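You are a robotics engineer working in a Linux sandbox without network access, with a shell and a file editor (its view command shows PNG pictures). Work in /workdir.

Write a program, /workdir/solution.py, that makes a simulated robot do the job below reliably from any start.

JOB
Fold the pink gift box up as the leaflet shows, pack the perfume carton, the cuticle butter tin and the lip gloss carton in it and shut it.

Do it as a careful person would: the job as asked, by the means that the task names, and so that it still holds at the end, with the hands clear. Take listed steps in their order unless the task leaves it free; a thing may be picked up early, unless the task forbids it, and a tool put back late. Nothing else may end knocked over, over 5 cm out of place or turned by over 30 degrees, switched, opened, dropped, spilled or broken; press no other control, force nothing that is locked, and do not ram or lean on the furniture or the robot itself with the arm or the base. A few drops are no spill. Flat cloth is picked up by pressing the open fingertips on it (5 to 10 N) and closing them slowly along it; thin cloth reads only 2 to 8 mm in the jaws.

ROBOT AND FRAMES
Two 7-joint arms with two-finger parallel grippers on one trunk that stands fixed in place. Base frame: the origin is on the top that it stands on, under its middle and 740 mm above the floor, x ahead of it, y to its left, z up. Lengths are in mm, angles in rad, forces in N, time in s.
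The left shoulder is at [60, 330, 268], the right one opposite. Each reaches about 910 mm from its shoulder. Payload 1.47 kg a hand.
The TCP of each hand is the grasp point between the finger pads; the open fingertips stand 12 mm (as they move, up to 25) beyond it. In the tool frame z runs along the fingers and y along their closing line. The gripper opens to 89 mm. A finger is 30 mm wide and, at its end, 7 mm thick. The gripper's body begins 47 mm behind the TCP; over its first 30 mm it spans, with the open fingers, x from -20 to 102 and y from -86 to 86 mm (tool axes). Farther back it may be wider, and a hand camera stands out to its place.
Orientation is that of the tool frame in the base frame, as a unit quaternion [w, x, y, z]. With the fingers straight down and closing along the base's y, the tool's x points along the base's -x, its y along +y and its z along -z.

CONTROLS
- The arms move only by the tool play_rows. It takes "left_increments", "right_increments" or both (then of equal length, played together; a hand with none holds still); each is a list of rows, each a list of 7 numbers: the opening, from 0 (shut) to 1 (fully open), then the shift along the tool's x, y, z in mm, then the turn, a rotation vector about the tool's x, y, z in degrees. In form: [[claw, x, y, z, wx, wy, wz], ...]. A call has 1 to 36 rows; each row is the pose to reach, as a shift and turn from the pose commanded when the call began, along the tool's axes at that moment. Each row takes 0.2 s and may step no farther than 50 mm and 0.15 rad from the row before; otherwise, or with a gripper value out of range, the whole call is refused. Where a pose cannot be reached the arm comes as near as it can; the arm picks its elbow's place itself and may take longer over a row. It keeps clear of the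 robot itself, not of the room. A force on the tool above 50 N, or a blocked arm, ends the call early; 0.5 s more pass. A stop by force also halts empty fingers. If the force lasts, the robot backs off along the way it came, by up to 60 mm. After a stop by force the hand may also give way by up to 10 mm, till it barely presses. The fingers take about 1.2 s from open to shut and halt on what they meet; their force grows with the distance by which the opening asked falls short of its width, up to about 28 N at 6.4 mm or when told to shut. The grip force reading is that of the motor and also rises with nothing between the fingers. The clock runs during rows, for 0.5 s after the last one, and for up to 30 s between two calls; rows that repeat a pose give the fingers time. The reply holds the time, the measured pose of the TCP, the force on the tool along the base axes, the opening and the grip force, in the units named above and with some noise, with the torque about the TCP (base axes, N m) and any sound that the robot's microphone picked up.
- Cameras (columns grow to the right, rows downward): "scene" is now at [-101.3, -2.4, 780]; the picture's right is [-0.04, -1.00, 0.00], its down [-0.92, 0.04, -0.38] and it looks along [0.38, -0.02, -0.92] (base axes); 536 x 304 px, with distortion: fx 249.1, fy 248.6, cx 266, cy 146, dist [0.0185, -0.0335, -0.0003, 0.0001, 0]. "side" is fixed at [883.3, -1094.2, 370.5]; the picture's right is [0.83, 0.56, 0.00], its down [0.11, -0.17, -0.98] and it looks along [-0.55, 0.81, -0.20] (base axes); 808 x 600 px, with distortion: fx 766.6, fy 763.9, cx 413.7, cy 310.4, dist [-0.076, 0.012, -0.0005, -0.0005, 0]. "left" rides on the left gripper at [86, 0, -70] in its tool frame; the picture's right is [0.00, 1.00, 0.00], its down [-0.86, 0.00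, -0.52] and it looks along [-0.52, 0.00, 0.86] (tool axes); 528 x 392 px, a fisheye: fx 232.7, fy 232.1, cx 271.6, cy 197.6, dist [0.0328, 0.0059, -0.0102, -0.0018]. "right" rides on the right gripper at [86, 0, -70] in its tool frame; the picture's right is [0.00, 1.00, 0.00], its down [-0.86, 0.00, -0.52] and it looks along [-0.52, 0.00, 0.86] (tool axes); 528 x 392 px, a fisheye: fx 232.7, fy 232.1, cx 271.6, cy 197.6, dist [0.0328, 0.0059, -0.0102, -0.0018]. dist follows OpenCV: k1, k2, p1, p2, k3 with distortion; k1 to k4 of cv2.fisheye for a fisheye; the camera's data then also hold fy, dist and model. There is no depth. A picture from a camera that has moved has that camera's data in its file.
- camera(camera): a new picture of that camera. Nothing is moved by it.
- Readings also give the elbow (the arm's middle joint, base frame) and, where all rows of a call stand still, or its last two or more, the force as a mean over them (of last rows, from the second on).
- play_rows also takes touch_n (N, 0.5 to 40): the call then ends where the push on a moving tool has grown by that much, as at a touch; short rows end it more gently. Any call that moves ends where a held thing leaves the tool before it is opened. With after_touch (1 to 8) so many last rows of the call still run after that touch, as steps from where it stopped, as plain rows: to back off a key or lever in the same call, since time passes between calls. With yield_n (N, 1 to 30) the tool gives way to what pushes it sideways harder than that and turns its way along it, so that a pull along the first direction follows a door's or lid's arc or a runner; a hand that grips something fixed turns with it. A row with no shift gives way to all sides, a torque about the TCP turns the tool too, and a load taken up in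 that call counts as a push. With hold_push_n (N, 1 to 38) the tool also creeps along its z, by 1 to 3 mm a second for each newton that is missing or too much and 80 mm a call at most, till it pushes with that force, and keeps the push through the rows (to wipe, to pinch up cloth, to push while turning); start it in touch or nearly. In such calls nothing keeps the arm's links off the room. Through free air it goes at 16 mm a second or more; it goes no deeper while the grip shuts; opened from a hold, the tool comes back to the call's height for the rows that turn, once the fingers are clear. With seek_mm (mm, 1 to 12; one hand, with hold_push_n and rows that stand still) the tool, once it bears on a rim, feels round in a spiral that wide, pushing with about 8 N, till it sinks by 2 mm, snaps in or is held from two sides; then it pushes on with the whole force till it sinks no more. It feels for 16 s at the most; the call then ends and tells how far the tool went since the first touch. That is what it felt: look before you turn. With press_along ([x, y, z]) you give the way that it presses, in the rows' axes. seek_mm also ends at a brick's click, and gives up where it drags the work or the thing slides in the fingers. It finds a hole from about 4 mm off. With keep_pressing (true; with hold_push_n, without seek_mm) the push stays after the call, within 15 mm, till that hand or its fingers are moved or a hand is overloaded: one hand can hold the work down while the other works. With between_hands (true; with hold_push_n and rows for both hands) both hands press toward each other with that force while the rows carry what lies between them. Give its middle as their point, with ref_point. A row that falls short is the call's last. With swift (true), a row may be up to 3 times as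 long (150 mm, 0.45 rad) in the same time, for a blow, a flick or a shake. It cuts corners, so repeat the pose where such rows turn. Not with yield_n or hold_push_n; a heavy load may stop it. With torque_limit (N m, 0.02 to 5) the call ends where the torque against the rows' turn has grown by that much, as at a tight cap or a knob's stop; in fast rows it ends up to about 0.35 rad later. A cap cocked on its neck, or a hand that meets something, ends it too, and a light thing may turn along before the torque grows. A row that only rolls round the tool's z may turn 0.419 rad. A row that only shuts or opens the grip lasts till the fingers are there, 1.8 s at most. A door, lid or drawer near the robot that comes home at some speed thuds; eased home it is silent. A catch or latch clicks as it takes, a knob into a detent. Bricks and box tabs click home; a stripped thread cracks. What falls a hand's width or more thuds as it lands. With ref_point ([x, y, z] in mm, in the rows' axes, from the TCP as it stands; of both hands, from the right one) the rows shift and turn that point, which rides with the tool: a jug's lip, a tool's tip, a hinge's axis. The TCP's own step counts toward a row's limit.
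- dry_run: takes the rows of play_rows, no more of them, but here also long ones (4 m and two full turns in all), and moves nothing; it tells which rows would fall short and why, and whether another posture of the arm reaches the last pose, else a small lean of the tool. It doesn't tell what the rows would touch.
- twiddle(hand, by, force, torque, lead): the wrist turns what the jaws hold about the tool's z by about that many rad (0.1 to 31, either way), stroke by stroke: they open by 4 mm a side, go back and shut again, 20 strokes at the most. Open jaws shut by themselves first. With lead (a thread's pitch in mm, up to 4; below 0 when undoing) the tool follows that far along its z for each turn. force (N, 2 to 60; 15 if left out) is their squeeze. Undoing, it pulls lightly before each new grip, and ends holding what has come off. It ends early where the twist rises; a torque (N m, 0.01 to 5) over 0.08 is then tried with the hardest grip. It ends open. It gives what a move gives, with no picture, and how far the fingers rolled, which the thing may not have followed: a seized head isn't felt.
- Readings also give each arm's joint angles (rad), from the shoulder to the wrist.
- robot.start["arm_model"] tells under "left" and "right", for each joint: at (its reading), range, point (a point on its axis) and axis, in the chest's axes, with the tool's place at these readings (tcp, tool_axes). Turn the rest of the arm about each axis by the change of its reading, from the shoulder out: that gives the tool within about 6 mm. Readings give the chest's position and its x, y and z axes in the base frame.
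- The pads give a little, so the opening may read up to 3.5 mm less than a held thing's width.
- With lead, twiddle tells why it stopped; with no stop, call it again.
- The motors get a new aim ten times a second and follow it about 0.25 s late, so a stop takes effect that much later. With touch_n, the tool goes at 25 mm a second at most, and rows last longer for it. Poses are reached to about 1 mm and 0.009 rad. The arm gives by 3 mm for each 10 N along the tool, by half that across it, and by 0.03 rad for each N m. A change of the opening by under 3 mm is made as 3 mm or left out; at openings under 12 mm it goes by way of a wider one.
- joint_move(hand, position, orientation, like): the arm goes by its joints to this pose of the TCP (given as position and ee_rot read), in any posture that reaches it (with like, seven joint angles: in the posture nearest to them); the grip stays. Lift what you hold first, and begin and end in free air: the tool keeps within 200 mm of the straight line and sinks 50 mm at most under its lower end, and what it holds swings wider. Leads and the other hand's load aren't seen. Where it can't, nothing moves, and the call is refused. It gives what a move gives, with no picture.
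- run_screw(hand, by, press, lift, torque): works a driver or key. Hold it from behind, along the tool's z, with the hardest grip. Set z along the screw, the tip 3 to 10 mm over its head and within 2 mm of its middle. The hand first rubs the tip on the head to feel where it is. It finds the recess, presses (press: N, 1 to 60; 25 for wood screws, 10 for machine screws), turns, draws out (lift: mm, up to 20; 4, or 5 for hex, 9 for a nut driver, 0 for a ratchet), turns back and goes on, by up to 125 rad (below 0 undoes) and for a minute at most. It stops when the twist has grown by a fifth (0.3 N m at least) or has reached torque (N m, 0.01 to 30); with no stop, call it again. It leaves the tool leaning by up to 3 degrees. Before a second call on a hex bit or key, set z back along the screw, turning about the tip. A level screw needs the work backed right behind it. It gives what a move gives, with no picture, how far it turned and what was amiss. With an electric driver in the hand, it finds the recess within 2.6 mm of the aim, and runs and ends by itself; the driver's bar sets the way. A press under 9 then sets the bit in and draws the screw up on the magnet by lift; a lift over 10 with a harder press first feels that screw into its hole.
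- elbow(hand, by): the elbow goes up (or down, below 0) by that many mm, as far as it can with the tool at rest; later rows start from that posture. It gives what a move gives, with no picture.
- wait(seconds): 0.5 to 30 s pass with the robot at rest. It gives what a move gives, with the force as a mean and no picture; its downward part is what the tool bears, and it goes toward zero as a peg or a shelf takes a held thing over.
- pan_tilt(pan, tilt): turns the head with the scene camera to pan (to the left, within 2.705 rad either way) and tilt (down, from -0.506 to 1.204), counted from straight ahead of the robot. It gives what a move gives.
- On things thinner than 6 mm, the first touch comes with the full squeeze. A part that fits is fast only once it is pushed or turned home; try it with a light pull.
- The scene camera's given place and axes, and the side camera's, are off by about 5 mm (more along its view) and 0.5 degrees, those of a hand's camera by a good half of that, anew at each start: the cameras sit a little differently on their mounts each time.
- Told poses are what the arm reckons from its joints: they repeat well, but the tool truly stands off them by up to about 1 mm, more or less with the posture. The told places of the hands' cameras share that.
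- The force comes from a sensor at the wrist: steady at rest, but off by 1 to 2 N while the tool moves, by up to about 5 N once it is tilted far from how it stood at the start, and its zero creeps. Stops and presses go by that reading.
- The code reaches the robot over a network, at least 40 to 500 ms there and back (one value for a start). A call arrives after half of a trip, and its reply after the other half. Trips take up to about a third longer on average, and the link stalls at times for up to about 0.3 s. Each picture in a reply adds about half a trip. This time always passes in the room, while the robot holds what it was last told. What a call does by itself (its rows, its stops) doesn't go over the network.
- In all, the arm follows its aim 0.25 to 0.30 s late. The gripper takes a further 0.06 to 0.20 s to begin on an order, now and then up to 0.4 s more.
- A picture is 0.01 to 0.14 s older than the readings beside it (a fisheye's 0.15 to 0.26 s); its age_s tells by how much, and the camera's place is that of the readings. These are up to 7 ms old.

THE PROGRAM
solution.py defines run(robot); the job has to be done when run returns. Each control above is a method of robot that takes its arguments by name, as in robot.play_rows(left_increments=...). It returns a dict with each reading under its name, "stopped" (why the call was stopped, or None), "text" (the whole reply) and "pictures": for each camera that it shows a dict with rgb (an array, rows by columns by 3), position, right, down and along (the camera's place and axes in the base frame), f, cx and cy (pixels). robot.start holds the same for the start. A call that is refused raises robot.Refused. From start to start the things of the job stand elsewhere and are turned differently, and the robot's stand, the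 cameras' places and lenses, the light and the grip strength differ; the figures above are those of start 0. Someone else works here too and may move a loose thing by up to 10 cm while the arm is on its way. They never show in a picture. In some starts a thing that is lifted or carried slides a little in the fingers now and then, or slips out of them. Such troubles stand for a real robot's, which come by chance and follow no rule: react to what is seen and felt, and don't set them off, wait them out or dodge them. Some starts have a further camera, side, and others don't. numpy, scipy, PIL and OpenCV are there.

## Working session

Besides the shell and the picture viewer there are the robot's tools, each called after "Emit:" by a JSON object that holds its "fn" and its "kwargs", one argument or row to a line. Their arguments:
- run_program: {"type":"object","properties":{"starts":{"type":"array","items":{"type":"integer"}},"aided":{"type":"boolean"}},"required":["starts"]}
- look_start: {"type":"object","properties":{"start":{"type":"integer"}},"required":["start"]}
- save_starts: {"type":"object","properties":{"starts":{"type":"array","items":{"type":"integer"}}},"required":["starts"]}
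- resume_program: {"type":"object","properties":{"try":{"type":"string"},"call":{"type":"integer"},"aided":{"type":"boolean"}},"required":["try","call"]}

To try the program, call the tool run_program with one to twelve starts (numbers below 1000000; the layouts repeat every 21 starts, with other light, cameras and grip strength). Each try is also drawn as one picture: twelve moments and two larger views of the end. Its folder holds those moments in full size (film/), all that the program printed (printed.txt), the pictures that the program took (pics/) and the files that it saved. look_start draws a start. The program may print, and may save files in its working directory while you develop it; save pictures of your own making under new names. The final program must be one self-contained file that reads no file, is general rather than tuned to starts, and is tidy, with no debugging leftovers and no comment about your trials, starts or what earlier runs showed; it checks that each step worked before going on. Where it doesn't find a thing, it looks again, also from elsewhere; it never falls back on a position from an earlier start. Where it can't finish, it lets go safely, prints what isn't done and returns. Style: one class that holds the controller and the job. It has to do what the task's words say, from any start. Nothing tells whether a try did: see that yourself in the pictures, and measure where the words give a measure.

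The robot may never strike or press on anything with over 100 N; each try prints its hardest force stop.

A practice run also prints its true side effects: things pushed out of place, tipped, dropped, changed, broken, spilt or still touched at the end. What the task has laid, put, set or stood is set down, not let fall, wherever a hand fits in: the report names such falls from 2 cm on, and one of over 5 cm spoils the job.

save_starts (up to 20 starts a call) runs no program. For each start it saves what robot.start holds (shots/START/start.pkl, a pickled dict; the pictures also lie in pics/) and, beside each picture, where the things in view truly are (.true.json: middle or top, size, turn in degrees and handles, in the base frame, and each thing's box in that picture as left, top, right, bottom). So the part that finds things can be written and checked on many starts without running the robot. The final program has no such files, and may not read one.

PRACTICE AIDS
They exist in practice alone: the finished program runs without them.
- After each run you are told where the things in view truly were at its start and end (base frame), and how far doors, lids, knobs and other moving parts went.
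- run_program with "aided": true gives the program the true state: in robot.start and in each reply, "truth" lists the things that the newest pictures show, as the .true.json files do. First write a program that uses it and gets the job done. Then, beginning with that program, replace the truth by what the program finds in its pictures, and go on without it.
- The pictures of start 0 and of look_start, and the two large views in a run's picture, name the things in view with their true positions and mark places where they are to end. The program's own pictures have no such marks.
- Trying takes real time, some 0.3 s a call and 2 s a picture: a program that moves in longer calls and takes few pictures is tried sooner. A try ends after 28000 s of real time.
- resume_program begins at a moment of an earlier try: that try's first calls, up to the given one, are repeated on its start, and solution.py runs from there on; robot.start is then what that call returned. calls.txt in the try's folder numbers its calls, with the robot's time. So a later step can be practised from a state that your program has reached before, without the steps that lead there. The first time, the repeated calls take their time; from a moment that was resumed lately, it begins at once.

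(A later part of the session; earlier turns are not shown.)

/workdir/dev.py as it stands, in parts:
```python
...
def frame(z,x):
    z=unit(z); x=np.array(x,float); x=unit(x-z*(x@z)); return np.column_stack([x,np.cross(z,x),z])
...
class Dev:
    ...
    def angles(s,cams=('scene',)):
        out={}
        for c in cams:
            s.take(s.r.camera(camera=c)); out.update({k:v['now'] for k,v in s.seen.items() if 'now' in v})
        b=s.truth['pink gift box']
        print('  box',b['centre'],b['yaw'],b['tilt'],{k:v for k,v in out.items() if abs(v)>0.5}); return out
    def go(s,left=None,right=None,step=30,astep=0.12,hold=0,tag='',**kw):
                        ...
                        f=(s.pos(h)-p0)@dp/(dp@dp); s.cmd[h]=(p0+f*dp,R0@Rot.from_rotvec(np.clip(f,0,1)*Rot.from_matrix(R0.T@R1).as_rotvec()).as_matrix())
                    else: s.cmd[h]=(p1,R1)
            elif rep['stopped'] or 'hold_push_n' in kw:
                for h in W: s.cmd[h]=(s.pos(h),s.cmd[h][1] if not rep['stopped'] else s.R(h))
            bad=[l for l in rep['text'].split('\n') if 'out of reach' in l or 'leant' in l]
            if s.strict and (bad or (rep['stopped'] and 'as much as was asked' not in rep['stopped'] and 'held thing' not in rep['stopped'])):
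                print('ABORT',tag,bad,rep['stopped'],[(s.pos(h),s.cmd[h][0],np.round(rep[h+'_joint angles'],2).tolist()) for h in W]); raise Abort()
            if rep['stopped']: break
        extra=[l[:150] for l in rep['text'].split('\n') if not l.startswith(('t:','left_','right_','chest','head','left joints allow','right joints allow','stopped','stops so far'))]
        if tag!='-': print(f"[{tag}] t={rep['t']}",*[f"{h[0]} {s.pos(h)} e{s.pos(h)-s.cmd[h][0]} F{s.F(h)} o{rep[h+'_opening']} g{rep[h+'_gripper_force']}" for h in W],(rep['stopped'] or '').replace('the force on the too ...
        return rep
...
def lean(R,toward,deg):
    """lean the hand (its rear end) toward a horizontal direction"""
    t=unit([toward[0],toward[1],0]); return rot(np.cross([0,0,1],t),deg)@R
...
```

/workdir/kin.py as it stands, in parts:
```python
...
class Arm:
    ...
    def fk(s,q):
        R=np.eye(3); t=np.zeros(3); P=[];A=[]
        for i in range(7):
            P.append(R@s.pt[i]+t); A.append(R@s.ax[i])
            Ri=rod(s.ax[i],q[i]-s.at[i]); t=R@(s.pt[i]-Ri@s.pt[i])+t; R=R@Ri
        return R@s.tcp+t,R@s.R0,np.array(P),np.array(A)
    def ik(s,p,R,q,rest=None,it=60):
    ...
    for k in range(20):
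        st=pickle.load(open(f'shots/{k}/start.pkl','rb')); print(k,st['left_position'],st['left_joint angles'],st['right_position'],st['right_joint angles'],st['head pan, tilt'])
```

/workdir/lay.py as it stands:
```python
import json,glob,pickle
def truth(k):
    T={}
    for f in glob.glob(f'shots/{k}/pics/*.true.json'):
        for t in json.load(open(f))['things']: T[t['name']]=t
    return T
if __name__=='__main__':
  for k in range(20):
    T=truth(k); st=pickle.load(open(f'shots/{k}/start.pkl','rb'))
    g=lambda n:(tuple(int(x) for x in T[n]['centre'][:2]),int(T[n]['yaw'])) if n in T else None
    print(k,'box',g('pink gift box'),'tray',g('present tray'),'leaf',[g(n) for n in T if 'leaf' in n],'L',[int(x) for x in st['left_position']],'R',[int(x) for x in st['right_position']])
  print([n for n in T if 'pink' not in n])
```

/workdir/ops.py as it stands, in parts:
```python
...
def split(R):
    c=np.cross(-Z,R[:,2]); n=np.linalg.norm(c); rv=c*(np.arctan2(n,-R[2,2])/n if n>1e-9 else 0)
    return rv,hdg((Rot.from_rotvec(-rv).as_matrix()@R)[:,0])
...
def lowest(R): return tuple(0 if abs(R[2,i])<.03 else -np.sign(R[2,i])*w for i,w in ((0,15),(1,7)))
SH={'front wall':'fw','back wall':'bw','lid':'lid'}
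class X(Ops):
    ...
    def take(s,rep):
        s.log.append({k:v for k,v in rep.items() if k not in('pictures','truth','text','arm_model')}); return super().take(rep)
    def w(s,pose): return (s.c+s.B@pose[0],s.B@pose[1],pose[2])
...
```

```bash
cd /workdir
mkdir -p src; cat > src/a_base.py <<'E'
"""Folds the pink gift box, packs the three presents and shuts the lid.

Box frame: u runs along the floor's long side, v from the front wall to the lid, z up. Lengths are in mm and
angles in degrees. Every step is a set of hand poses in that frame; a planner picks the hands and the place on
the table where the step can be done, and the box is looked at before and after it.
"""
import itertools
import re
from collections import namedtuple

import cv2
import numpy as np
from scipy.spatial.transform import Rotation

Pose = namedtuple('Pose', 'p R o')  # TCP position, tool axes, opening

X, Y, Z = np.eye(3)
HANDS = ('left', 'right')
OTHER = {'left': 'right', 'right': 'left'}
SHOULDER = {'left': np.array([60., 330, 268]), 'right': np.array([60., -330, 268])}
UPPER_ARM, FOREARM, WRIST_BACK, WRIST_ASIDE = 297.7, 351.2, 247., 76.
OPEN = 88.7
CARD = 3.
LEAFLET = (420., 193., 265.)  # width, depth and height of the leaning board
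TRAY = (240., 130.)

# Balls (x, y, z, radius) round the camera post.
POST = np.array([(0, 0, 25, 52), (60, 0, 100, 32), (0, 0, 100, 40), (-85, 0, 100, 40)]
                + [(15 - .23 * z, 0, z, 30) for z in range(160, 800, 55)], float)


def _panels():
    """Panels of the blank, parents first: name -> (parent, point on the crease, way out from it, outline)."""
    def span(u, v0, v1):
        return [(-u, v0), (u, v0), (u, v1), (-u, v1)]
    panels = {
        'floor': (None, (0, 0), (0, 0), span(93.3, -54, 54)),
        'front': ('floor', (0, -54), (0, -1), [(-90, -54), (-90, -117), (-10, -117), (-7, -110), (0, -107),
                                               (7, -110), (10, -117), (90, -117), (90, -54)]),
        'back': ('floor', (0, 54), (0, 1), span(90, 54, 117)),
        'lid': ('back', (0, 117), (0, 1), span(82, 117, 221.4)),
        'tuck': ('lid', (0, 221.4), (0, 1), span(82, 221.4, 278)),
    }
    ear = [(90, 57), (139, 57), (139, 98), (120, 113), (90, 113)]
    sides = {
        'front ear': ('front', 90, [(u, -v) for u, v in ear]),
        'back ear': ('back', 90, ear),
        'outer': ('floor', 93.3, [(93.3, -54), (156.3, -54), (156.3, 54), (93.3, 54)]),
        'top': ('outer', 156.3, [(156.3, -51), (163.3, -51), (163.3, 51), (156.3, 51)]),
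        'inner': ('top', 163.3, [(163.3, -51), (225, -48), (225, 48), (163.3, 51)]),
        'wing': ('lid', 82, [(82, 120), (103, 128), (124, 148), (139, 175), (139, 198), (82, 217)]),
    }
    for side in (1, -1):
        for name, (parent, crease, outline) in sides.items():
            parent = (parent, side) if parent in sides else parent
            panels[name, side] = (parent, (side * crease, 0), (side, 0), [(side * u, v) for u, v in outline])
    return panels


PANELS = _panels()


class Failed(Exception):
    """The job cannot go on."""


class Blocked(Exception):
    """A move did not get where it was meant to."""


def unit(v):
    v = np.asarray(v, float)
    return v / np.maximum(np.linalg.norm(v, axis=-1, keepdims=True), 1e-9)


def dot(a, b):
    return np.sum(a * b, axis=-1)


def wrap(angle):
    return (angle + 180) % 360 - 180


def heading(v):
    return np.degrees(np.arctan2(v[..., 1], v[..., 0]))


def cos(angle):
    return np.cos(np.radians(angle))


def sin(angle):
    return np.sin(np.radians(angle))


def turn(axis, angle):
    return Rotation.from_rotvec(np.multiply.outer(np.radians(angle), unit(axis))).as_matrix()


def shortfall(value, wanted, scale):
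    """Cost that grows as a clearance falls below what is wanted."""
    return (np.maximum(wanted - value, 0) / scale) ** 2


def aim(camera, lean=(0, 0)):
    """Axes of a tool that points down with its camera toward `camera`, its rear end leaning toward u and v."""
    z = -unit([np.tan(np.radians(lean[0])), np.tan(np.radians(lean[1])), 1])
    x = np.array([camera[0], camera[1], 0.])
    x = unit(x - z * (x @ z))
    return np.column_stack([x, np.cross(z, x), z])


def reach(opening):
    """How far the fingertips stand beyond the TCP."""
    return np.sqrt(55 ** 2 - (opening / 2 - 8.9) ** 2) - 29.7


def tip_at(point, R, opening=0., x=0., y=0.):
    """Pose that brings the spot (x, y) of the fingertips' plane to `point`."""
    return Pose(np.asarray(point, float) - R @ [x, y, reach(opening)], R, opening)


def shifted(pose, by):
    return pose._replace(p=pose.p + by)


def placed(pose, place):
    """A pose of the box frame in the base frame, for one place (x, y, yaw) of the box or for many."""
    place = np.asarray(place, float)
    B = turn(Z, place[..., 2])
    return Pose(B @ pose.p + place * [1, 1, 0], B @ pose.R, pose.o)


def spread(points, place):
    """Points of the box frame in the base frame, for one place of the box or for many."""
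    place = np.asarray(place, float)
    return points @ np.swapaxes(turn(Z, place[..., 2]), -1, -2) + (place * [1, 1, 0])[..., None, :]


def panel_frames(folds):
    """Turn and shift that take each panel from the flat blank to its place at these crease angles."""
    frames = {None: (np.eye(3), np.zeros(3))}
    for name, (parent, crease, out, _) in PANELS.items():
        R, t = frames[parent]
        angle = folds.get(name, 0)
        if angle:
            hinge, fold = np.array([*crease, CARD / 2]), turn(np.cross([*out, 0], Z), angle)
            R, t = R @ fold, t + R @ (hinge - fold @ hinge)
        frames[name] = (R, t)
    return frames


def box_points(folds):
    """Corners, edge middles and middles of all panels."""
    points = []
    for name, (R, t) in panel_frames(folds).items():
        if name:
            corners = np.array([(u, v, CARD / 2) for u, v in PANELS[name][3]])
            points.append(np.vstack([corners, (corners + np.roll(corners, 1, 0)) / 2, corners.mean(0)]) @ R.T + t)
    points = np.vstack(points)
    return points[np.unique(np.round(points / 18), axis=0, return_index=True)[1]]


class Packer:
    def __init__(self, robot):
        self.robot = robot
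        self.reading = robot.start
        self.goal = {hand: self.measured(hand) for hand in HANDS}
        self.busy = set()  # hands that hold something
        self.folds = dict.fromkeys(PANELS, 0.)
        self.place = self.table = self.leaflet = self.tray = None

E
cat > src/b_move.py <<'E'
    # ---- Moving the hands

    def measured(self, hand):
        w, x, y, z = self.reading[hand + '_ee_rot']
        return Pose(np.array(self.reading[hand + '_position']), Rotation.from_quat([x, y, z, w]).as_matrix(),
                    min(self.reading[hand + '_opening'], OPEN))

    def force(self, hand):
        return np.array(self.reading[hand + '_wrist_force'])

    def call(self, control, **arguments):
        try:
            reply = getattr(self.robot, control)(**arguments)
        except self.robot.Refused as refusal:
            raise Blocked(str(refusal))
        if 'left_position' in reply:
            self.reading = reply
        return reply

    def wait(self, seconds):
        self.call('wait', seconds=seconds)

    def move(self, hand, *poses, step=40., rest=0, **options):
        """Go through poses of the base frame. Returns why the move stopped early, or None."""
        rows, last = [], self.goal[hand]
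        for pose in poses:
            swing = Rotation.from_matrix(last.R.T @ pose.R).as_rotvec()
            count = int(np.ceil(max(np.linalg.norm(pose.p - last.p) / step, np.linalg.norm(swing) / .13, 1e-3)))
            rows += [Pose(last.p + (pose.p - last.p) * part, last.R @ Rotation.from_rotvec(swing * part).as_matrix(),
                          pose.o) for part in np.arange(1, count + 1) / count]
            last = pose
        rows += [last] * rest
        for first in range(0, len(rows), 36):
            stopped = self.play(hand, rows[first:first + 36], options)
            if stopped:
                return stopped
        return None

    def play(self, hand, rows, options):
        """Play one call's rows and keep track of the pose that the arm is then commanded to."""
        start = self.goal[hand]
        increments = [[row.o / OPEN, *start.R.T @ (row.p - start.p),
                       *np.degrees(Rotation.from_matrix(start.R.T @ row.R).as_rotvec())] for row in rows]
        reply = self.call('play_rows', **{hand + '_increments': np.array(increments).tolist()}, **options)
        stopped, now = reply['stopped'], self.measured(hand)
        short = 'out of reach' in reply['text']
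        touched = bool(stopped) and 'as much as was asked' in stopped
        row = re.match(r'stopped in row (\d+)', stopped or '')
        if touched and row and 'hold_push_n' not in options:
            before, after = ([start] + rows)[int(row[1]) - 1:int(row[1]) + 1]
            way = unit(after.p - before.p)
            self.goal[hand] = after._replace(p=before.p + way * ((now.p - before.p) @ way))
        elif stopped or short:
            self.goal[hand] = now._replace(o=rows[int(row[1]) - 1].o if row else rows[-1].o)
        else:
            self.goal[hand] = rows[-1]._replace(p=now.p) if 'hold_push_n' in options else rows[-1]
        if short or stopped and not touched and 'held thing' not in stopped:
            raise Blocked(stopped or f'the {hand} hand fell short')
        return stopped

    def settle(self, hand):
        """In free air the commanded pose is taken to be the measured one, so that small errors do not add up."""
        self.goal[hand] = self.measured(hand)._replace(o=self.goal[hand].o)

    def grip(self, hand, opening):
        self.move(hand, self.goal[hand]._replace(o=opening), rest=1)

    def follow(self, hand, poses, **options):
        """Go through poses of the box frame."""
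        return self.move(hand, *(placed(pose, self.place) for pose in poses), **options)

    def touch(self, hand, way, force=2.5):
        """Move slowly by `way` until the hand touches something."""
        if not self.move(hand, shifted(self.goal[hand], way), step=1.5, touch_n=force):
            raise Blocked(f'the {hand} hand found nothing to touch')

    def give(self, hand):
        """Matrix that turns a force on the tool into the distance by which the arm gives."""
        out = unit((self.goal[hand].p - SHOULDER[hand]) * [1, 1, 0])
        axes = np.column_stack([out, np.cross(Z, out), Z])
        return axes @ np.linalg.inv([[1.9, 0, -1], [0, 1.9, 0], [-1, 0, 2.8]]) @ axes.T

    def load(self, hand, wanted, zero):
        """Press on what the hand touches until the force on it is `wanted` more than `zero`."""
        for _ in range(3):
            missing = wanted + zero - self.force(hand)
            if np.linalg.norm(missing) < 2:
                break
            self.move(hand, shifted(self.goal[hand], -.85 * self.give(hand) @ missing), step=4, rest=1)

    def press(self, hand, force):
        """Come down on what is under the fingertips and keep pressing on it."""
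        self.touch(hand, -Z * 18)
        way = unit(-self.give(hand) @ Z)
        self.busy.add(hand)
        self.move(hand, self.goal[hand], rest=10, hold_push_n=float(force * -way[2]), keep_pressing=True,
                  press_along=(self.goal[hand].R.T @ way).tolist())

    def withdraw(self, hand, distance=75.):
        """Draw the hand back along its fingers."""
        pose = self.goal[hand]
        self.move(hand, shifted(pose, -pose.R[:, 2] * distance), rest=1)
        self.settle(hand)
        self.busy.discard(hand)

    def travel(self, hand, pose):
        """Go through free air to a pose of the base frame, first moving the other hand aside if it is in the way."""
        other = OTHER[hand]
        route, cost = self.route(hand, pose)
        if cost > .3 and other not in self.busy:
            free, lower = self.route(hand, pose, alone=True)
            if lower < cost - .2:
                self.stand_aside(other, free)
                route, cost = self.route(hand, pose)
        self.fly(hand, route)

    def fly(self, hand, route):
        self.move(hand, *route[:len(route) // 2], step=45)
        if abs(self.reading[hand + '_joint angles'][2]) > .3:
            self.call('elbow', hand=hand, by=150)
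        self.move(hand, *route[len(route) // 2:], step=45, rest=1)
        self.settle(hand)
        if np.linalg.norm(self.goal[hand].p - route[-1].p) > .7:
            self.move(hand, route[-1], rest=1)
            self.settle(hand)

E
cat > src/c_plan.py <<'E'
    # ---- Planning

    @staticmethod
    def posture(hand, pose):
        """Balls (x, y, z, radius) round an arm with its elbow up, the wrist's roll, and how strained it is."""
        p, R, shoulder = pose.p, pose.R, SHOULDER[hand]
        along = R[..., 2]
        hub = p - along * WRIST_BACK
        level = unit(np.cross(along, np.cross(Z, hub - shoulder)))
        aside = level
        for _ in range(8):
            wrist = hub - aside * WRIST_ASIDE
            distance = np.linalg.norm(wrist - shoulder, axis=-1, keepdims=True)
            line = (wrist - shoulder) / distance
            left = unit(np.cross(Z, line))
            ahead = np.clip((distance ** 2 + UPPER_ARM ** 2 - FOREARM ** 2) / (2 * distance), -UPPER_ARM, UPPER_ARM)
            elbow = shoulder + line * ahead + np.cross(line, left) * np.sqrt(UPPER_ARM ** 2 - ahead ** 2)
            fore = unit(wrist - elbow)
            bend = fore - along * dot(fore, along)[..., None]
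            aside = unit(aside + unit(bend + .12 * level) * np.sign(dot(bend, level) + .12)[..., None])
        pivot, upper = np.cross(aside, along), unit(elbow - shoulder)
        roll = np.degrees(np.arctan2(dot(np.cross(aside, R[..., 0]), -along), dot(aside, R[..., 0])))
        distance = distance[..., 0]
        strain = (shortfall(-distance, -600, 25) + shortfall(distance, 190, 20) + shortfall(-abs(roll), -140, 12)
                  + shortfall(dot(pivot, left), .6, .25) + shortfall(dot(bend, level), .3, .25)
                  + shortfall(np.linalg.norm((wrist - shoulder)[..., :2], axis=-1), 150, 25)
                  + shortfall(-abs(heading(line)), -135, 15))
        half = pose.o / 2
        tool = [(0, s * y, z, r) for s in (1, -1) for y, z, r in
                ((half + 4, 10, 16), (half + 6, -16, 19), (28 + .7 * half, -52, 25), (17, -82, 38), (17, -125, 40))]
        tool = np.array(tool + [(-42, 0, -101, 26), (92, 0, -82, 26), (55, 0, -125, 18),
                                (0, 0, -170, 44), (0, 0, -212, 45), (0, 0, -250, 45)], float)
        links = [(wrist, 46), ((wrist + hub) / 2, 44), (wrist + 60 * pivot, 42), (wrist - 70 * fore + 55 * pivot, 40)]
        links += [(elbow + fore * d, 48) for d in (80, 145, 210, 280)]
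        links += [(elbow, 55), (elbow - 70 * left, 50), (elbow - 60 * left + 70 * fore, 45)]
        links += [(shoulder + upper * d, 55) for d in (110, 175, 240)]
        links += [(shoulder - 70 * left, 50), (shoulder - 60 * left + 80 * upper, 46)]
        links += [(0 * p + shoulder - Z * d, 58) for d in (0, 70, 140, 210)]
        centres = np.concatenate([p[..., None, :] + tool[:, :3] @ np.swapaxes(R, -1, -2),
                                  np.stack([centre for centre, _ in links], -2)], -2)
        radii = np.r_[tool[:, 3], [radius for _, radius in links]]
        return np.concatenate([centres, np.broadcast_to(radii[:, None], centres.shape[:-1] + (1,))], -1), roll, strain

    @staticmethod
    def gap(a, b):
        """Least distance between two sets of balls."""
        ca, cb = a[..., :3], b[..., :3]
        squared = dot(ca, ca)[..., None] + dot(cb, cb)[..., None, :] - 2 * ca @ np.swapaxes(cb, -1, -2)
        return (np.sqrt(np.maximum(squared, 0)) - a[..., 3:] - b[..., None, :, 3]).min((-1, -2))

    @staticmethod
    def local(points, place):
        """Points of the base frame in the frame of a thing at (x, y, yaw)."""
        return (points - [place[0], place[1], 0]) @ turn(Z, place[2])

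    def margins(self, points):
        """How far points are from the table's front edge, and from its other edges, where walls may stand."""
        place, (length, depth) = self.table
        q = self.local(points, place)
        return q[..., 1] + depth / 2, np.minimum(length / 2 - abs(q[..., 0]), depth / 2 - q[..., 1])

    def off_leaflet(self, points):
        width, depth, height = LEAFLET
        q = self.local(points, self.leaflet)
        slope = unit([0, depth, height])
        up = np.clip(q @ slope, 0, np.hypot(depth, height))
        nearest = np.clip(q[..., :1], -width / 2, width / 2) * X + up[..., None] * slope
        under = (q @ np.cross(X, slope) < 0) & (q[..., 1] < depth + 60)
        return np.where(under, abs(q[..., 0]) - width / 2, np.linalg.norm(q - nearest, axis=-1))

    def off_tray(self, points):
        beyond = abs(self.local(points, self.tray)) - [TRAY[0] / 2, TRAY[1] / 2, 24]
        return np.linalg.norm(np.maximum(beyond, 0), axis=-1) + np.minimum(beyond[..., :2].max(-1), 0) * (
            beyond[..., 2] < 0)

    def arm_cost(self, hand, pose, tray=True):
        """Cost of the strain on an arm and of its nearness to the room, and the balls round it."""
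        balls, _, strain = self.posture(hand, pose)
        centres, radii = balls[..., :-4, :3], balls[..., :-4, 3]
        cost = (strain + shortfall((self.margins(centres)[1] - radii).min(-1), 10, 15)
                + shortfall((self.off_leaflet(centres) - radii).min(-1), 35, 15)
                + shortfall(self.gap(balls[..., :-4, :], POST), 25, 12)
                + shortfall(self.gap(balls[..., :16, :], balls[..., -7:, :]), 25, 12))
        if tray and self.tray is not None:
            cost = cost + shortfall((self.off_tray(centres) - radii).min(-1), 15, 8)
        return cost, balls

    def box_cost(self, points, feet, places):
        """Cost of having the box at these places. `feet` are its points that have to be over the table."""
        world = spread(points, places)
        standing = world[..., points[:, 2] > 8, :]
        cost = (shortfall(np.minimum(*self.margins(spread(feet, places))).min(-1), 22, 8)
                + shortfall(self.margins(world)[1].min(-1), 15, 10)
                + shortfall(self.off_leaflet(world).min(-1), 25, 12))
        if self.tray is not None:
            cost = cost + shortfall(self.off_tray(world).min(-1), 22, 10)
        if standing.size:
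            columns = [(*SHOULDER[hand][:2], z, 62) for hand in HANDS for z in (30, 100, 170, 240)]
            balls = np.concatenate([standing, 0 * standing[..., :1]], -1)
            cost = cost + shortfall(self.gap(balls, np.vstack([POST[:7], columns])), 15, 15)
        return cost

    @staticmethod
    def stack(poses):
        return Pose(np.array([pose.p for pose in poses]), np.array([pose.R for pose in poses]),
                    max(pose.o for pose in poses))

    def route(self, hand, target, alone=False):
        """The safest of some ways that rise, swing round the arm's own axis and come down, and its cost."""
        start, shoulder = self.goal[hand], SHOULDER[hand]
        ends = []
        for pose in (start, target):
            axis = np.cross(-Z, pose.R[:, 2])
            tilt = unit(axis) * np.arctan2(np.linalg.norm(axis), -pose.R[2, 2])
            bearing = heading(pose.p - shoulder)
            roll = wrap(heading(Rotation.from_rotvec(-tilt).apply(pose.R[:, 0])) - bearing)
            ends.append(np.array([np.linalg.norm((pose.p - shoulder)[:2]), bearing, roll, *tilt]))
        joint = np.degrees(self.reading[hand + '_joint angles'][6]) * (1 if hand == 'left' else -1)
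        ends[0][2] += 360 * round((joint - ends[0][2]) / 360)
        ends[1][2] += 360 * round((self.posture(hand, target)[1] - ends[1][2]) / 360)
        card = None if self.place is None else spread(box_points(self.folds), self.place)
        other = self.posture(OTHER[hand], self.measured(OTHER[hand]))[0]
        best = (None, np.inf)
        for height, radius in itertools.product((0, 140, 220, 290, 360), (None, 300, 420)):
            low, high = max(start.p[2], height), max(target.p[2], height)
            swing = []
            for part in np.linspace(0, 1, 11):
                out, bearing, roll, *tilt = ends[0] + (ends[1] - ends[0]) * part
                out += (radius - out) * min(1, 4 * part, 4 - 4 * part) if radius else 0
                swing.append(Pose(shoulder * [1, 1, 0] + [out * cos(bearing), out * sin(bearing), low + (high - low) * part],
                                  Rotation.from_rotvec(tilt).as_matrix() @ aim((cos(bearing + roll), sin(bearing + roll))),
                                  target.o if part or hand in self.busy else start.o))
            cost, balls = self.arm_cost(hand, self.stack(swing))
            cost = cost + shortfall((balls[:, :16, 2] - balls[:, :16, 3]).min(-1), 45, 10)
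            if card is not None:
                cost = cost + shortfall(self.gap(balls, np.c_[card, np.full(len(card), 10)]), 25, 10)
            if not alone:
                cost = cost + shortfall(self.gap(balls, other), 30, 15)
            cost = cost.max() + cost.mean() + height / 4000 + .05 * bool(radius)
            if cost < best[1]:
                best = (swing + [target], cost)
        return best

    def stand_aside(self, hand, poses):
        """Park a hand where it is clear of the room and of the other arm at these poses."""
        other = self.posture(OTHER[hand], self.stack(poses))[0].reshape(-1, 4)
        spots = [Pose(SHOULDER[hand] * [1, 1, 0] + [out * cos(bearing), out * sin(bearing), z],
                      aim((cos(bearing), sin(bearing))), self.goal[hand].o)
                 for bearing in range(-105, 106, 15) for out in (280, 350, 420) for z in (290, 360)]
        cost, balls = self.arm_cost(hand, self.stack(spots))
        cost = cost + shortfall(self.gap(balls, other), 90, 40)
        cost = cost + np.linalg.norm(self.stack(spots).p - self.goal[hand].p, axis=-1) / 2000
        routes = [(*self.route(hand, spots[k]), cost[k]) for k in np.argsort(cost)[:4]]
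        self.fly(hand, min(routes, key=lambda route: route[1] + route[2])[0])

    def places(self, turning):
        """Places on the table that the box might be moved to, beginning with the one that it has."""
        yaws = np.arange(-180, 180, 15.) if turning else [self.place[2]]
        grid = np.array(list(itertools.product(np.arange(60, 620, 25.), np.arange(-500, 501, 25.), yaws)))
        return np.vstack([self.place, grid[np.minimum(*self.margins(grid * [1, 1, 0])) > 60]])

    def plan(self, ways, shapes=(), feet=(), turning=True, stay=.6):
        """Choose a way of doing a step, its hands and a place for the box.

        A way has the poses of the hand that works and of the one that holds (or None), in the box frame. `shapes`
        are crease angles that the box goes through. Returns the way, the working hand, the place and the way there.
        """
        now = box_points(self.folds)
        points = np.vstack([now] + [box_points({**self.folds, **shape}) for shape in shapes])
        floor = np.array([(u, v, 0) for u in (-75, 75) for v in (-40, 40)], float)
        places = self.places(turning)
        effort = (stay + np.linalg.norm(places[:, :2] - self.place[:2], axis=1) / 600
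                  + abs(wrap(places[:, 2] - self.place[2])) / 200)
        effort[0] = 0
        base = self.box_cost(points, floor, places) + effort
        keep = base < max(base[0], 6) + 1e-6
        places, base = places[keep], base[keep]
        found = []
        for way, hand in itertools.product(ways, HANDS):
            cost, alive = base.copy(), np.arange(len(places))
            jobs = [(OTHER[hand], way['hold'])] if way.get('hold') else []
            work = way['work']
            jobs += [(hand, work[k]) for k in sorted(set(np.linspace(0, len(work) - 1, 6).round().astype(int)))]
            low = [pose.p + pose.R[:, 2] * 20 for _, pose in jobs if pose.p[2] < 45]
            if low:
                cost += shortfall(np.minimum(*self.margins(spread(np.array(low), places))).min(-1), 25, 8)
            worst, holder = np.zeros(len(places)), None
            for mover, pose in jobs:
                limit = max(5, cost[0] + worst[0]) if alive[0] == 0 else 5
                live = cost[alive] + worst[alive] <= max(min(limit, 12), (cost + worst)[alive].min()) + 1e-6
                alive, holder = alive[live], None if holder is None else holder[live]
                extra, balls = self.arm_cost(mover, placed(pose, places[alive]))
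                if mover != hand:
                    holder = balls
                    cost[alive] += extra
                    continue
                if holder is not None:
                    extra = extra + shortfall(np.minimum(self.gap(balls[:, 13:], holder),
                                                         self.gap(balls, holder[:, 13:])), 30, 14)
                worst[alive] = np.maximum(worst[alive], extra)
            total = (cost + worst)[alive]
            found += [(total[k], way, hand, places[alive[k]]) for k in np.argsort(total)[:40]]
        found.sort(key=lambda option: option[0])
        best, carries = (np.inf,), {}
        for cost, way, hand, place in found[:150]:
            if cost >= best[0]:
                break
            if tuple(place) not in carries:
                carries[tuple(place)] = self.carry_plan(place, now, floor) if (place != self.place).any() else (0, None)
            extra, carry = carries[tuple(place)]
            if cost + extra < best[0]:
                best = (cost + extra, way, hand, place, carry)
        return best

    def carry_plan(self, place, points, floor):
        """Cheapest way of sliding the box to `place`: its cost, and the hand, its hold and the places on the way."""
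        flat = self.folds['front'] < 60
        holds = [tip_at((u, v, CARD), aim(camera), OPEN) for u, v in ((0, 60), (0, 0), (0, 130), (-50, 60), (50, 60))
                 for camera in (X, Y, -X, -Y)] if flat else \
                [tip_at((u, -55, 34), aim(camera), 30.) for u in (-35, 35) for camera in (X, -X)]
        parts = np.linspace(0, 1, 11)[:, None]
        bows = [(0, 0)] + [(size * cos(a), size * sin(a)) for size in (50, 110) for a in range(0, 360, 60)]
        change = np.r_[place[:2] - self.place[:2], wrap(place[2] - self.place[2])]
        paths = np.array([self.place + change * parts + np.array([*bow, 0]) * np.sin(np.pi * parts) for bow in bows])
        cost = self.box_cost(points, floor, paths.reshape(-1, 3)).reshape(len(paths), -1)
        cost = np.maximum(cost - np.maximum(cost[:, :1], cost[:, -1:]), 0).max(1) + np.linalg.norm(bows, axis=1) / 500
        best = (np.inf, None)
        for k in np.argsort(cost)[:3]:
            for hand, hold in itertools.product(HANDS, holds):
                poses = placed(hold, paths[k])
                wound = abs(np.diff(self.posture(hand, poses)[1])).max() > 120
                total = cost[k] + self.arm_cost(hand, poses)[0].max() + 50 * wound
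                if flat:
                    total += np.linalg.norm(hold.p[:2] - [0, 60]) / 300
                if total < best[0]:
                    best = (total, (hand, hold, paths[k]))
        return best

E
cat > build.py <<'E'
import glob
open('/workdir/job.py','w').write(''.join(open(f).read() for f in sorted(glob.glob('/workdir/src/*.py'))).rstrip()+'\n')
E
python build.py; python - <<'E'
import pickle,numpy as np
from job import *
from kin import Arm
np.set_printoptions(precision=2,suppress=True,linewidth=200)
st=pickle.load(open('shots/0/start.pkl','rb'))
for h in HANDS:
  a=Arm(st,h); s=1 if h=='left' else -1
  for p,R in [((380,s*250,300),aim(X)),((200,s*60,30),aim(Y,(0,s*20))),((230,s*130,40),aim(X,(25,0))),((300,s*100,50),aim(-Y,(0,-s*40))),((300,s*100,50),aim(-Y,(-30,0)))]:
    p=np.array(p,float); b,roll,strain=Packer.posture(h,Pose(p,R,0))
    r=np.radians(heading(p-SHOULDER[h])); q0=[-s*r,-.3,0,2.3,0,1,s*np.radians(roll)]
    q,e=a.ik(p,R,q0,rest=lambda q: np.array([0,0,-q[2],0,0,0,0])*2,it=200); P=a.fk(q)[2]
    print(h,q,round(e,1),'roll',np.radians(roll).round(2),'strain',strain.round(2),'wrist',P[4]-b[16,:3],'elbow',P[3]-b[24,:3])
E
```

```text
left [ 0.25 -0.51  0.    2.31  0.    1.34  0.25] 0.0 roll 0.24 strain 0.0 wrist [ 0.12 -0.12 -0.28] elbow [0.22 0.09 0.19]
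left [ 1.25 -0.09 -0.    2.89  1.5   0.11  1.34] 0.0 roll 2.1 strain 1.54 wrist [ -8.32 -52.49  18.81] elbow [  1.36 -10.83  -0.6 ]
left [ 0.68 -0.02 -0.    2.69  0.36  0.86  0.39] 0.0 roll 0.48 strain 0.0 wrist [-2.52 -6.09  0.87] elbow [ 0.01 -1.28 -0.03]
left [ 1.    0.33  0.    2.23 -0.38  1.22 -0.32] 0.0 roll -0.4 strain 0.0 wrist [5.36 1.67 1.04] elbow [ 1.9   0.76 -0.15]
left [ 0.83 -0.12  0.    2.84 -1.44  0.38  0.61] 0.0 roll 0.13 strain 0.0 wrist [ 29.07 -13.21  16.46] elbow [ 4.06 -3.33 -0.13]
right [ 0.24 -0.51 -0.    2.31 -0.    1.34  0.24] 0.0 roll -0.24 strain 0.0 wrist [ 0.11 -0.03 -0.18] elbow [0.1  0.16 0.16]
right [ 1.25 -0.09 -0.    2.9   1.5   0.11 -1.8 ] 0.0 roll 1.04 strain 1.54 wrist [-8.46 52.39 18.88] elbow [ 1.12 10.61 -0.61]
right [ 0.68 -0.02 -0.    2.69  0.36  0.86  0.39] 0.0 roll -0.48 strain 0.0 wrist [-2.47  5.89  0.95] elbow [-0.24  1.26 -0.03]
right [ 1.    0.33  0.    2.23 -0.38  1.22  2.82] 0.0 roll -2.74 strain 2.02 wrist [ 5.45 -1.75  1.23] elbow [ 1.76 -0.84 -0.07]
right [ 0.83 -0.12  0.    2.84 -1.44  0.38 -2.53] 0.0 roll 3.01 strain 7.28 wrist [29.07 13.02 16.58] elbow [ 3.7   3.21 -0.15]
```

```bash
cd /workdir; cat > src/e_job.py <<'E'
    # ---- Ways of touching the card

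    @staticmethod
    def at_edge(hinge, out, radius, angle, lag=0., lean=0., kink=0.):
        """Shut fingers with their narrow side behind a flap's edge, and their tips `lag` past that edge."""
        out = np.array([*out, 0.])
        edge = np.array([*hinge, CARD / 2]) + radius * (out * cos(angle) + Z * sin(angle))
        slope = min(lean, 90 - angle - kink)
        point = edge - lag * (out * sin(slope) + Z * cos(slope)) + (out * sin(angle) - Z * cos(angle)) * CARD / 2
        point[2] = max(point[2], 2.5 + 30 * sin(lean))
        return tip_at(point, aim(out, out * lean), x=-15)

    def behind(self, panel, spot, R, folds):
        """Shut fingers against the outer face of a panel, at a spot (u, v) of the flat blank."""
        turned, shift = panel_frames({**self.folds, **folds})[panel]
        normal = np.clip(-4 * R.T @ turned[:, 2], -1, 1)
        return tip_at(turned @ [*spot, 0] + shift, R, x=-15 * normal[0], y=-11 * normal[1])

    def prepare(self, ways, shapes=(), **options):
        """Bring the box to a place where one of the ways can be done. Returns that way and the working hand."""
        for attempt in range(8):
            cost, way, hand, place, carry = self.plan(ways, shapes, stay=.6 + .4 * attempt, **options)
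            self.note('plan', cost, hand, place, way.get('tag'))
            if carry is None:
                return way, hand
            self.carry(*carry)
            self.look()
        raise Blocked('the box does not come to a place where the hands can work on it')

    def carry(self, hand, hold, path):
        """Slide the box along a path of places: by its front wall, or by pressing on it while it is flat."""
        above = shifted(hold, Z * 50)
        self.travel(hand, placed(above, path[0]))
        if self.folds['front'] < 60:
            self.drag(hand, hold, path)
            return
        self.follow(hand, [hold], step=25, rest=1)
        self.grip(hand, 0)
        self.busy.add(hand)
        self.move(hand, *(placed(hold._replace(o=0), place) for place in path[1:]), step=20, rest=1)
        self.place = path[-1]
        self.grip(hand, hold.o)
        self.withdraw(hand, 50)

    def drag(self, hand, hold, path):
        """The flat blank follows the fingertips by about two thirds of their way."""
        way = (path[-1] - path[0]) * [1, 1, 0]
        way = unit(way) * min(np.linalg.norm(way), 110)
        start = shifted(placed(hold, path[0]), -way / 4)
        self.move(hand, shifted(start, Z * 10), rest=1)
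        zero = self.force(hand)
        self.touch(hand, -Z * 18)
        self.load(hand, Z * 16, zero)
        self.move(hand, shifted(self.goal[hand], way * 1.5), step=12, rest=1)
        self.place = self.place + way
        self.withdraw(hand, 50)

    def hold_down(self, hand, pose, force=25):
        self.travel(hand, placed(shifted(pose, Z * 75), self.place))
        self.follow(hand, [shifted(pose, Z * 14)], rest=1)
        self.press(hand, force)

    def let_up(self, hand):
        self.move(hand, shifted(self.measured(hand)._replace(o=self.goal[hand].o), Z * 75), step=25, rest=1)
        self.settle(hand)
        self.busy.discard(hand)

    def lift_edge(self, hand, hinge, out, radius, top, push):
        """Raise a flat flap by friction: push on its edge and swing the fingertip up round its crease.

        Returns whether the flap is still felt at the top of the swing.
        """
        outward = turn(Z, self.place[2]) @ [*out, 0]
        self.follow(hand, [shifted(self.at_edge(hinge, out, radius + 7, 0), Z * 3)], rest=2)
        zero = self.force(hand)
        self.touch(hand, -Z * 12, 2)
        level, give = self.goal[hand], self.give(hand)
        wanted = outward * (push + 1) + Z * 3
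        self.move(hand, shifted(level, -outward * 7 - Z * .5), shifted(level, -outward * 7 - .7 * give @ wanted),
                  step=5, rest=1)
        self.load(hand, wanted, zero)
        start = shifted(self.goal[hand], give @ (Z * 3 + outward * push))
        rays = [outward * cos(angle) + Z * sin(angle) for angle in np.linspace(0, top, 7)[1:]]
        self.move(hand, *(shifted(start, (ray - outward) * radius - give @ ray * push) for ray in rays), rest=2)
        return (self.force(hand) - zero) @ outward > 2.5

    # ---- The steps of the leaflet

    def fold_front(self):
        ways = []
        for side, camera in itertools.product((1, -1), (X, -X)):
            sweep = [self.at_edge((-side * 30, -54), -Y[:2], 61, angle, 15) for angle in range(14, 151, 8)]
            flick = self.at_edge((side * 50, -54), -Y[:2], 70, 0)
            ways.append(dict(side=side, sweep=sweep, work=[flick, sweep[0], sweep[9], sweep[-1]], tag=(side, camera),
                             hold=tip_at((side * 58, 22, CARD), aim(camera, (side * 22, 8)))))
        way, hand = self.prepare(ways, [{'front': 90}], turning=False)
        self.hold_down(OTHER[hand], way['hold'])
        self.travel(hand, placed(shifted(way['work'][0], Z * 50), self.place))
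        lifted = self.lift_edge(hand, (way['side'] * 50, -54), -Y[:2], 63, 42, 11)
        self.note('flick', lifted)
        self.wait(1)
        clear = shifted(self.at_edge((way['side'] * 50, -54), -Y[:2], 78, 0), Z * 3)
        sweep = way['sweep']
        self.follow(hand, [shifted(clear, Z * 35), clear, shifted(sweep[0], -Y * 14), *sweep], rest=1)
        self.note('pushed')
        self.wait(8)
        self.follow(hand, [*sweep[:8:-1], shifted(sweep[9], -Y * 25), shifted(sweep[9], -Y * 25 + Z * 50)])
        self.let_up(OTHER[hand])
        self.folds.update(front=86)

    def lift_tuck(self):
        ways = [dict(u=u, work=[self.at_edge((u, 221.4), Y[:2], 63, angle) for angle in (0, 50)], tag=(u, camera, lean),
                     hold=tip_at((u, 168, CARD), aim(camera, (lean, -18))))
                for u in (-45, 45) for camera in (X, -X, -Y) for lean in (-15, 15)]
        way, hand = self.prepare(ways)
        self.hold_down(OTHER[hand], way['hold'])
        self.travel(hand, placed(shifted(way['work'][0], Z * 50), self.place))
        lifted = self.lift_edge(hand, (way['u'], 221.4), Y[:2], 56.6, 52, 11)
        self.note('flick', lifted)
        self.wait(3)
        self.follow(hand, [shifted(way['work'][1], Y * 35), shifted(way['work'][1], Y * 35 + Z * 30)])
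        self.let_up(OTHER[hand])
        self.folds.update(tuck=25)

    def fold_back(self):
        ways = []
        for side in (1, -1):
            hinge = (side * 55, 54)
            sweep = [self.at_edge(hinge, Y[:2], 218, angle, 16, np.interp(angle, (20, 70), (25, 0)), 22)
                     for angle in range(6, 139, 6)]
            sweep += [self.at_edge(hinge, Y[:2], radius, angle) for radius, angle in
                      ((165, 133), (100, 131), (45, 131), (45, 138))]
            away = self.at_edge(hinge, Y[:2], 130, 22)
            ways.append(dict(work=[shifted(sweep[0], Y * 16), *sweep], away=[away, shifted(away, Z * 40)], tag=side,
                             hold=tip_at((side * 155, 0, CARD), aim(side * X, (side * 25, 0)), OPEN)))
        way, hand = self.prepare(ways, [{'back': 45}, {'back': 90}, {'back': 135}])
        self.hold_down(OTHER[hand], way['hold'], 22)
        self.travel(hand, placed(shifted(way['work'][0], Z * 50), self.place))
        for k in range(0, len(way['work']), 4):
            self.follow(hand, way['work'][k:k + 4], step=25)
            self.note('back', k)
        self.wait(8)
        self.follow(hand, way['away'], step=20)
        self.let_up(OTHER[hand])
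        self.folds.update(back=78)

    @staticmethod
    def middle_hold(side):
        return tip_at((-side * 26, -3, CARD), aim((-side, -1), (-side * 6, -5)))

    def fold_ear(self, side, wall):
        """Turn an ear in, past square, so that it springs back to nearly square. `wall` is -1 in front, 1 behind."""
        ear = ('back ear' if wall > 0 else 'front ear', side)
        spot = (side * 121, wall * (90 if wall > 0 else 80))
        sweep = [self.behind(ear, spot, aim(side * X, (side * (np.interp(angle, (60, 110), (42, 33)) if wall > 0 else 24),
                                                       -wall * np.interp(angle, (50, 110), (0, 18)))), {ear: angle})
                 for angle in np.linspace(self.folds[ear] - 15, 152, 13)]
        entry = shifted(sweep[0], -sweep[0].R[:, 2] * 70)
        back = [pose for pose in sweep[::-1] if side * (pose.p + pose.R[:, 2] * 25)[0] < 118][:6]
        way, hand = self.prepare([dict(work=[entry, *sweep], hold=self.middle_hold(side))])
        self.hold_down(OTHER[hand], way['hold'])
        self.travel(hand, placed(entry, self.place))
        for k in range(0, 13, 4):
            self.follow(hand, sweep[k:k + 4], step=20)
            self.note('ear', k)
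        self.wait(8)
        self.follow(hand, back, step=20)
        self.withdraw(hand, 70)
        self.let_up(OTHER[hand])
        self.folds[ear] = 82

    def raise_side(self, side):
        out, hinge = side * X[:2], (side * 93.3, 0)
        sweep = [self.at_edge(hinge, out, 124, angle, 14, 0, 25) for angle in range(26, 111, 7)]
        flick = self.at_edge(hinge, out, 139, 0)
        way, hand = self.prepare([dict(work=[flick, *sweep], hold=self.middle_hold(side))], [{('outer', side): 60}])
        self.hold_down(OTHER[hand], way['hold'])
        self.travel(hand, placed(shifted(flick, Z * 50), self.place))
        lifted = self.lift_edge(hand, (side * 160, 0), out, 65, 38, 8)
        self.note('flick', lifted)
        for k in range(0, 13, 3):
            self.follow(hand, sweep[k:k + 3], step=20)
            self.note('side', k)
        self.wait(8)
        self.follow(hand, [shifted(sweep[-1], side * X * 110 + Z * 20)], step=20)
        self.let_up(OTHER[hand])
        self.folds.update({('outer', side): 50, ('top', side): 12, ('inner', side): 12})

    def roll_side(self, side):
        """One finger rolls the inner wall over and down while the other backs the outer wall; then they squeeze."""
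        keys = ((190, 100, 20, 62), (140, 114, 20, 62), (82, 112, 20, 62), (55, 95, 20, 62), (42, 67, 20, 62),
                (43, 54, 15, 56), (47, 41, 10, 50), (54, 32, 7, 42), (62.5, 25, 4, 33), (73, 21, 2, 22), (84.8, 20, 0, 10))
        ways = []
        for camera in (-Y, Y):
            work = []
            for u, z, lean, opening in keys:
                R = aim(camera, (side * lean, 0))
                work.append(tip_at((side * u, 0, z), R, opening, y=-np.sign(side * R[0, 1]) * opening / 2))
            ways.append(dict(work=work, hold=self.middle_hold(side)))
        way, hand = self.prepare(ways[:1])
        self.hold_down(OTHER[hand], way['hold'])
        self.travel(hand, placed(shifted(way['work'][0], Z * 30), self.place))
        for k, pose in enumerate(way['work']):
            self.follow(hand, [pose], step=12, rest=1)
            self.note('roll', k)
        self.grip(hand, 0)
        self.note('shut')
        self.grip(hand, 30)
        self.withdraw(hand, 70)
        self.let_up(OTHER[hand])
        self.folds.update({('outer', side): 90, ('top', side): 90, ('inner', side): 90})
E
python build.py
cat > aid.py <<'E'
import sys,pickle,time,traceback; sys.path.insert(0,'/workdir')
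from job import *
import job
np.set_printoptions(precision=1,suppress=True,linewidth=220)
NAMES={'front wall':'front','back wall':'back','lid':'lid','tuck flap':'tuck'}
for sn,s in (('right',1),('left',-1)):
    for a,b in (('front ear','front ear'),('back ear','back ear'),('outer wall','outer'),('wall top','top'),('inner wall','inner'),('lid wing','wing')): NAMES[sn+' '+a]=(b,s)
def short(k): return k if isinstance(k,str) else ''.join(w[0] for w in k[0].split())+'+-'[k[1]<0]
ENV={9:(((21,71,46.7),(1220,800)),None),2:(((333,-170,-90),(1220,800)),None)}
class Aided(Packer):
    """practice wrapper: logs the truth"""
    quiet=False
    def __init__(s,robot):
        super().__init__(robot); s.true={}; s.tf={}; s.fresh={}; s.log=[]; s.n=0; s.take(robot.start); s.sounds=[]
    def take(s,rep):
        tr=rep.get('truth') or []
        if isinstance(tr,dict): tr=tr.get('things',[])
        s.fresh={}
        for t in tr:
            n=t['name'].replace('pink gift box ',''); s.true[n]=t
            if n in NAMES: s.tf[NAMES[n]]=s.fresh[NAMES[n]]=t['now']
    def call(s,control,**a):
        s.n+=1; rep=super().call(control,**a); s.take(rep)
        s.log.append({k:v for k,v in rep.items() if k not in('pictures','truth','arm_model')})
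        for l in rep['text'].split('\n'):
            if not l.startswith(('t:','left_','right_','chest','head','left joints allow','right joints allow','stops so far')) and 'as much as was asked' not in l and l.strip() and control!='camera' and l!='stopped: None': print('   !',s.n,l[:170])
        return rep
    def tplace(s):
        b=s.true['pink gift box']; return np.array([*b['centre'][:2],b['yaw']],float)
    def note(s,*a):
        if a[0]=='plan': print(f'#{s.n}',*[round(x,2) if isinstance(x,float) else x for x in a]); return
        if s.quiet: return
        print(f'#{s.n}',*a,'|',' '.join(f'{short(k)}={v:.0f}' for k,v in s.fresh.items() if abs(v)>2.5),'|',*[f'{h[0]}{np.round(s.local(s.force(h)+[*s.place[:2],0],s.place))}' for h in HANDS],s.tplace(),s.true['pink gift box']['tilt'])
    def save(s,name): pickle.dump({k:getattr(s,k) for k in ('place','folds','table','leaflet','tray','goal','true','tf','n')},open(f'/workdir/v/{name}.pkl','wb')); print('SAVED',name,'at call',s.n)
    def restore(s,name):
        for k,v in pickle.load(open(f'/workdir/v/{name}.pkl','rb')).items(): setattr(s,k,v)
class Truth(Aided):
    def survey(s,k):
        for pan in (2.2,-1.0,0): s.call('pan_tilt',pan=pan,tilt=1.2); s.call('camera',camera='scene')
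        s.table=(np.array(ENV[k][0][0]),ENV[k][0][1]); L=s.true['gift box leaflet']; y=L['yaw']
        s.leaflet=np.array([L['centre'][0]+96.5*sin(y),L['centre'][1]-96.5*cos(y),y]); T=s.true['present tray']
        s.tray=np.array([*T['centre'][:2],T['yaw']+90]); s.place=s.tplace(); print(s.leaflet,s.tray)
    def look(s,cams=('scene','side')):
        for c in cams: s.call('camera',camera=c); s.folds.update(s.fresh)
        s.place=s.tplace(); print(f'#{s.n} look',s.place,' '.join(f'{short(k)}={v:.0f}' for k,v in s.folds.items() if abs(v)>2.5))
def main(cls):
    def deco(f):
        def run(robot):
            d=cls(robot)
            try: f(d)
            except (Blocked,Failed) as e: print('BLOCKED',d.n,e,[np.round(d.reading[h+'_joint angles'],2).tolist() for h in HANDS]); print(''.join(traceback.format_exc().split('\n')[3:12:2])[:600])
            pickle.dump(d.log,open('log.pkl','wb'))
        return run
    return deco
E
cat > solution.py <<'E'
import sys; sys.path.insert(0,'/workdir')
from aid import *
@main(Truth)
def run(d):
    d.survey(2); d.look()
    d.fold_front(); d.look(); d.save('s2a')
    d.lift_tuck(); d.look(); d.save('s2b')
    d.fold_back(); d.look(); d.save('s2c')
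E
cat > offline.py <<'E'
from aid import *
from lay import truth
class R: pass
def make(k):
    r=R(); r.start=pickle.load(open(f'shots/{k}/start.pkl','rb')); d=Truth(r); T=truth(k)
    d.table=(np.array(ENV[k][0][0]),ENV[k][0][1]); L=T['gift box leaflet']; y=L['yaw']
    d.leaflet=np.array([L['centre'][0]+96.5*sin(y),L['centre'][1]-96.5*cos(y),y]); t=T['present tray']; d.tray=np.array([*t['centre'][:2],t['yaw']+90])
    b=T['pink gift box']; d.place=np.array([*b['centre'][:2],b['yaw']]); return d
class Stop(Exception): pass
def plans(d):
    def prep(ways,shapes=(),**o):
        t=time.time(); c,way,hand,place,carry=d.plan(ways,shapes,**o); print('  ',round(c,2),hand,place,way.get('tag'),carry and carry[0],round(time.time()-t,1),'s'); d.place=place; raise Stop
    d.prepare=prep
    def go(f,*a,**after):
        print(f.__name__,a,end='')
        try: f(*a)
        except Stop: pass
    go(d.fold_front); d.folds['front']=86
    go(d.lift_tuck); d.folds['tuck']=25
    go(d.fold_back); d.folds['back']=78
    for s in (1,-1):
        for w in (-1,1): go(d.fold_ear,s,w); d.folds['back ear' if w>0 else 'front ear',s]=82
        go(d.raise_side,s); d.folds['outer',s]=50
        go(d.roll_side,s); d.folds.update({(n,s):90 for n in('outer','top','inner')})
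if __name__=='__main__': plans(make(2))
E
python offline.py
```

```text
fold_front ()   29.85 right [210. 175. -94.] (1, array([1., 0., 0.])) left 0.3 s
lift_tuck ()   0.85 left [235. 175. -75.] (-45, array([1., 0., 0.]), 15) right 1.9 s
fold_back ()   3.88 left [160.  25. -45.] 1 right 3.8 s
fold_ear (1, -1)   0.7 left [185.  75. -45.] None left 1.1 s
fold_ear (1, 1)   1.19 left [185. 175.   0.] None left 1.7 s
raise_side (1,)   1.5 right [285. 150.   0.] None left 1.6 s
roll_side (1,)   1.06 left [285.  75.  60.] None left 1.1 s
fold_ear (-1, -1)   0.97 right [335. 150.  30.] None left 1.3 s
fold_ear (-1, 1)   1.33 right [210.  50. 120.] None left 1.1 s
raise_side (-1,)   0.73 right [210.  50. 120.] None None 2.1 s
roll_side (-1,)   0.0 right [210.  50. 120.] None None 1.2 s
```

```bash
cd /workdir; cat > v/t.py <<'E'
import sys; sys.path.insert(0,'/workdir')
from offline import *
d=make(2); place=np.array([210,175,-94.]); pts=box_points(d.folds); floor=np.array([(u, v, 0) for u in (-75, 75) for v in (-40, 40)], float)
c,(hand,hold,path)=d.carry_plan(place,pts,floor); print(c,hand,hold.p,path[5],len(pts))
print(d.box_cost(pts,floor,path)); print(d.arm_cost(hand,placed(hold,path))[0]); print(d.posture(hand,placed(hold,path))[2])
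w=spread(pts,path); print(d.off_leaflet(w).min(-1), d.leaflet)
E
python v/t.py
```

```text
0.7317277856331199 left [  0.  130.   15.4] [100.  103.8 -94. ] 106
[0.5 0.  0.  0.  0.  0.  0.  2.6 4.3 1.8 4. ]
[0. 0. 0. 0. 0. 0. 0. 0. 0. 0. 0.]
[0. 0. 0. 0. 0. 0. 0. 0. 0. 0. 0.]
[16.2 26.5 35.  40.  40.1 34.4 22.8  5.5  0.2  8.7  1. ] [ 395.7 -145.3  -94. ]
```

```bash
cd /workdir; cat > solution.py <<'E'
import sys; sys.path.insert(0,'/workdir')
from aid import *
@main(Truth)
def run(d):
    d.survey(2); d.look()
    def drag(h,uv,cam,way,tw,P=16,step=12,wig=0):
        p0=d.place.copy(); hold=placed(tip_at((*uv,3),aim(cam),OPEN),d.place)
        d.travel(h,shifted(hold,Z*50)); d.move(h,shifted(hold,Z*10),rest=1); z=d.force(h); d.touch(h,-Z*18); d.load(h,Z*P,z)
        g=d.goal[h]; n=12
        d.move(h,*[Pose(g.p+np.array([*way,0])*k/n+X*wig*(k%2),turn(Z,tw*k/n)@g.R,g.o) for k in range(1,n+1)],step=step,rest=1); F=d.force(h)
        d.withdraw(h,50); d.call('camera',camera='side'); d.place=d.tplace(); print('==',uv,way,tw,'F',F,'->',d.place-p0)
    drag('left',(0,130),-Y,(0,100),0)
    drag('left',(0,130),-Y,(0,70),60)
    drag('left',(0,130),X,(0,70),-60)
    drag('right',(112,130),-X,(0,40),60)
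    drag('right',(112,130),-X,(0,0),60)
    drag('right',(112,130),-X,(0,0),60,wig=10)
    drag('right',(160,0),-X,(30,20),60)
    drag('right',(0,250),Y,(-20,20),60)
E
```

```text
(no output)
```

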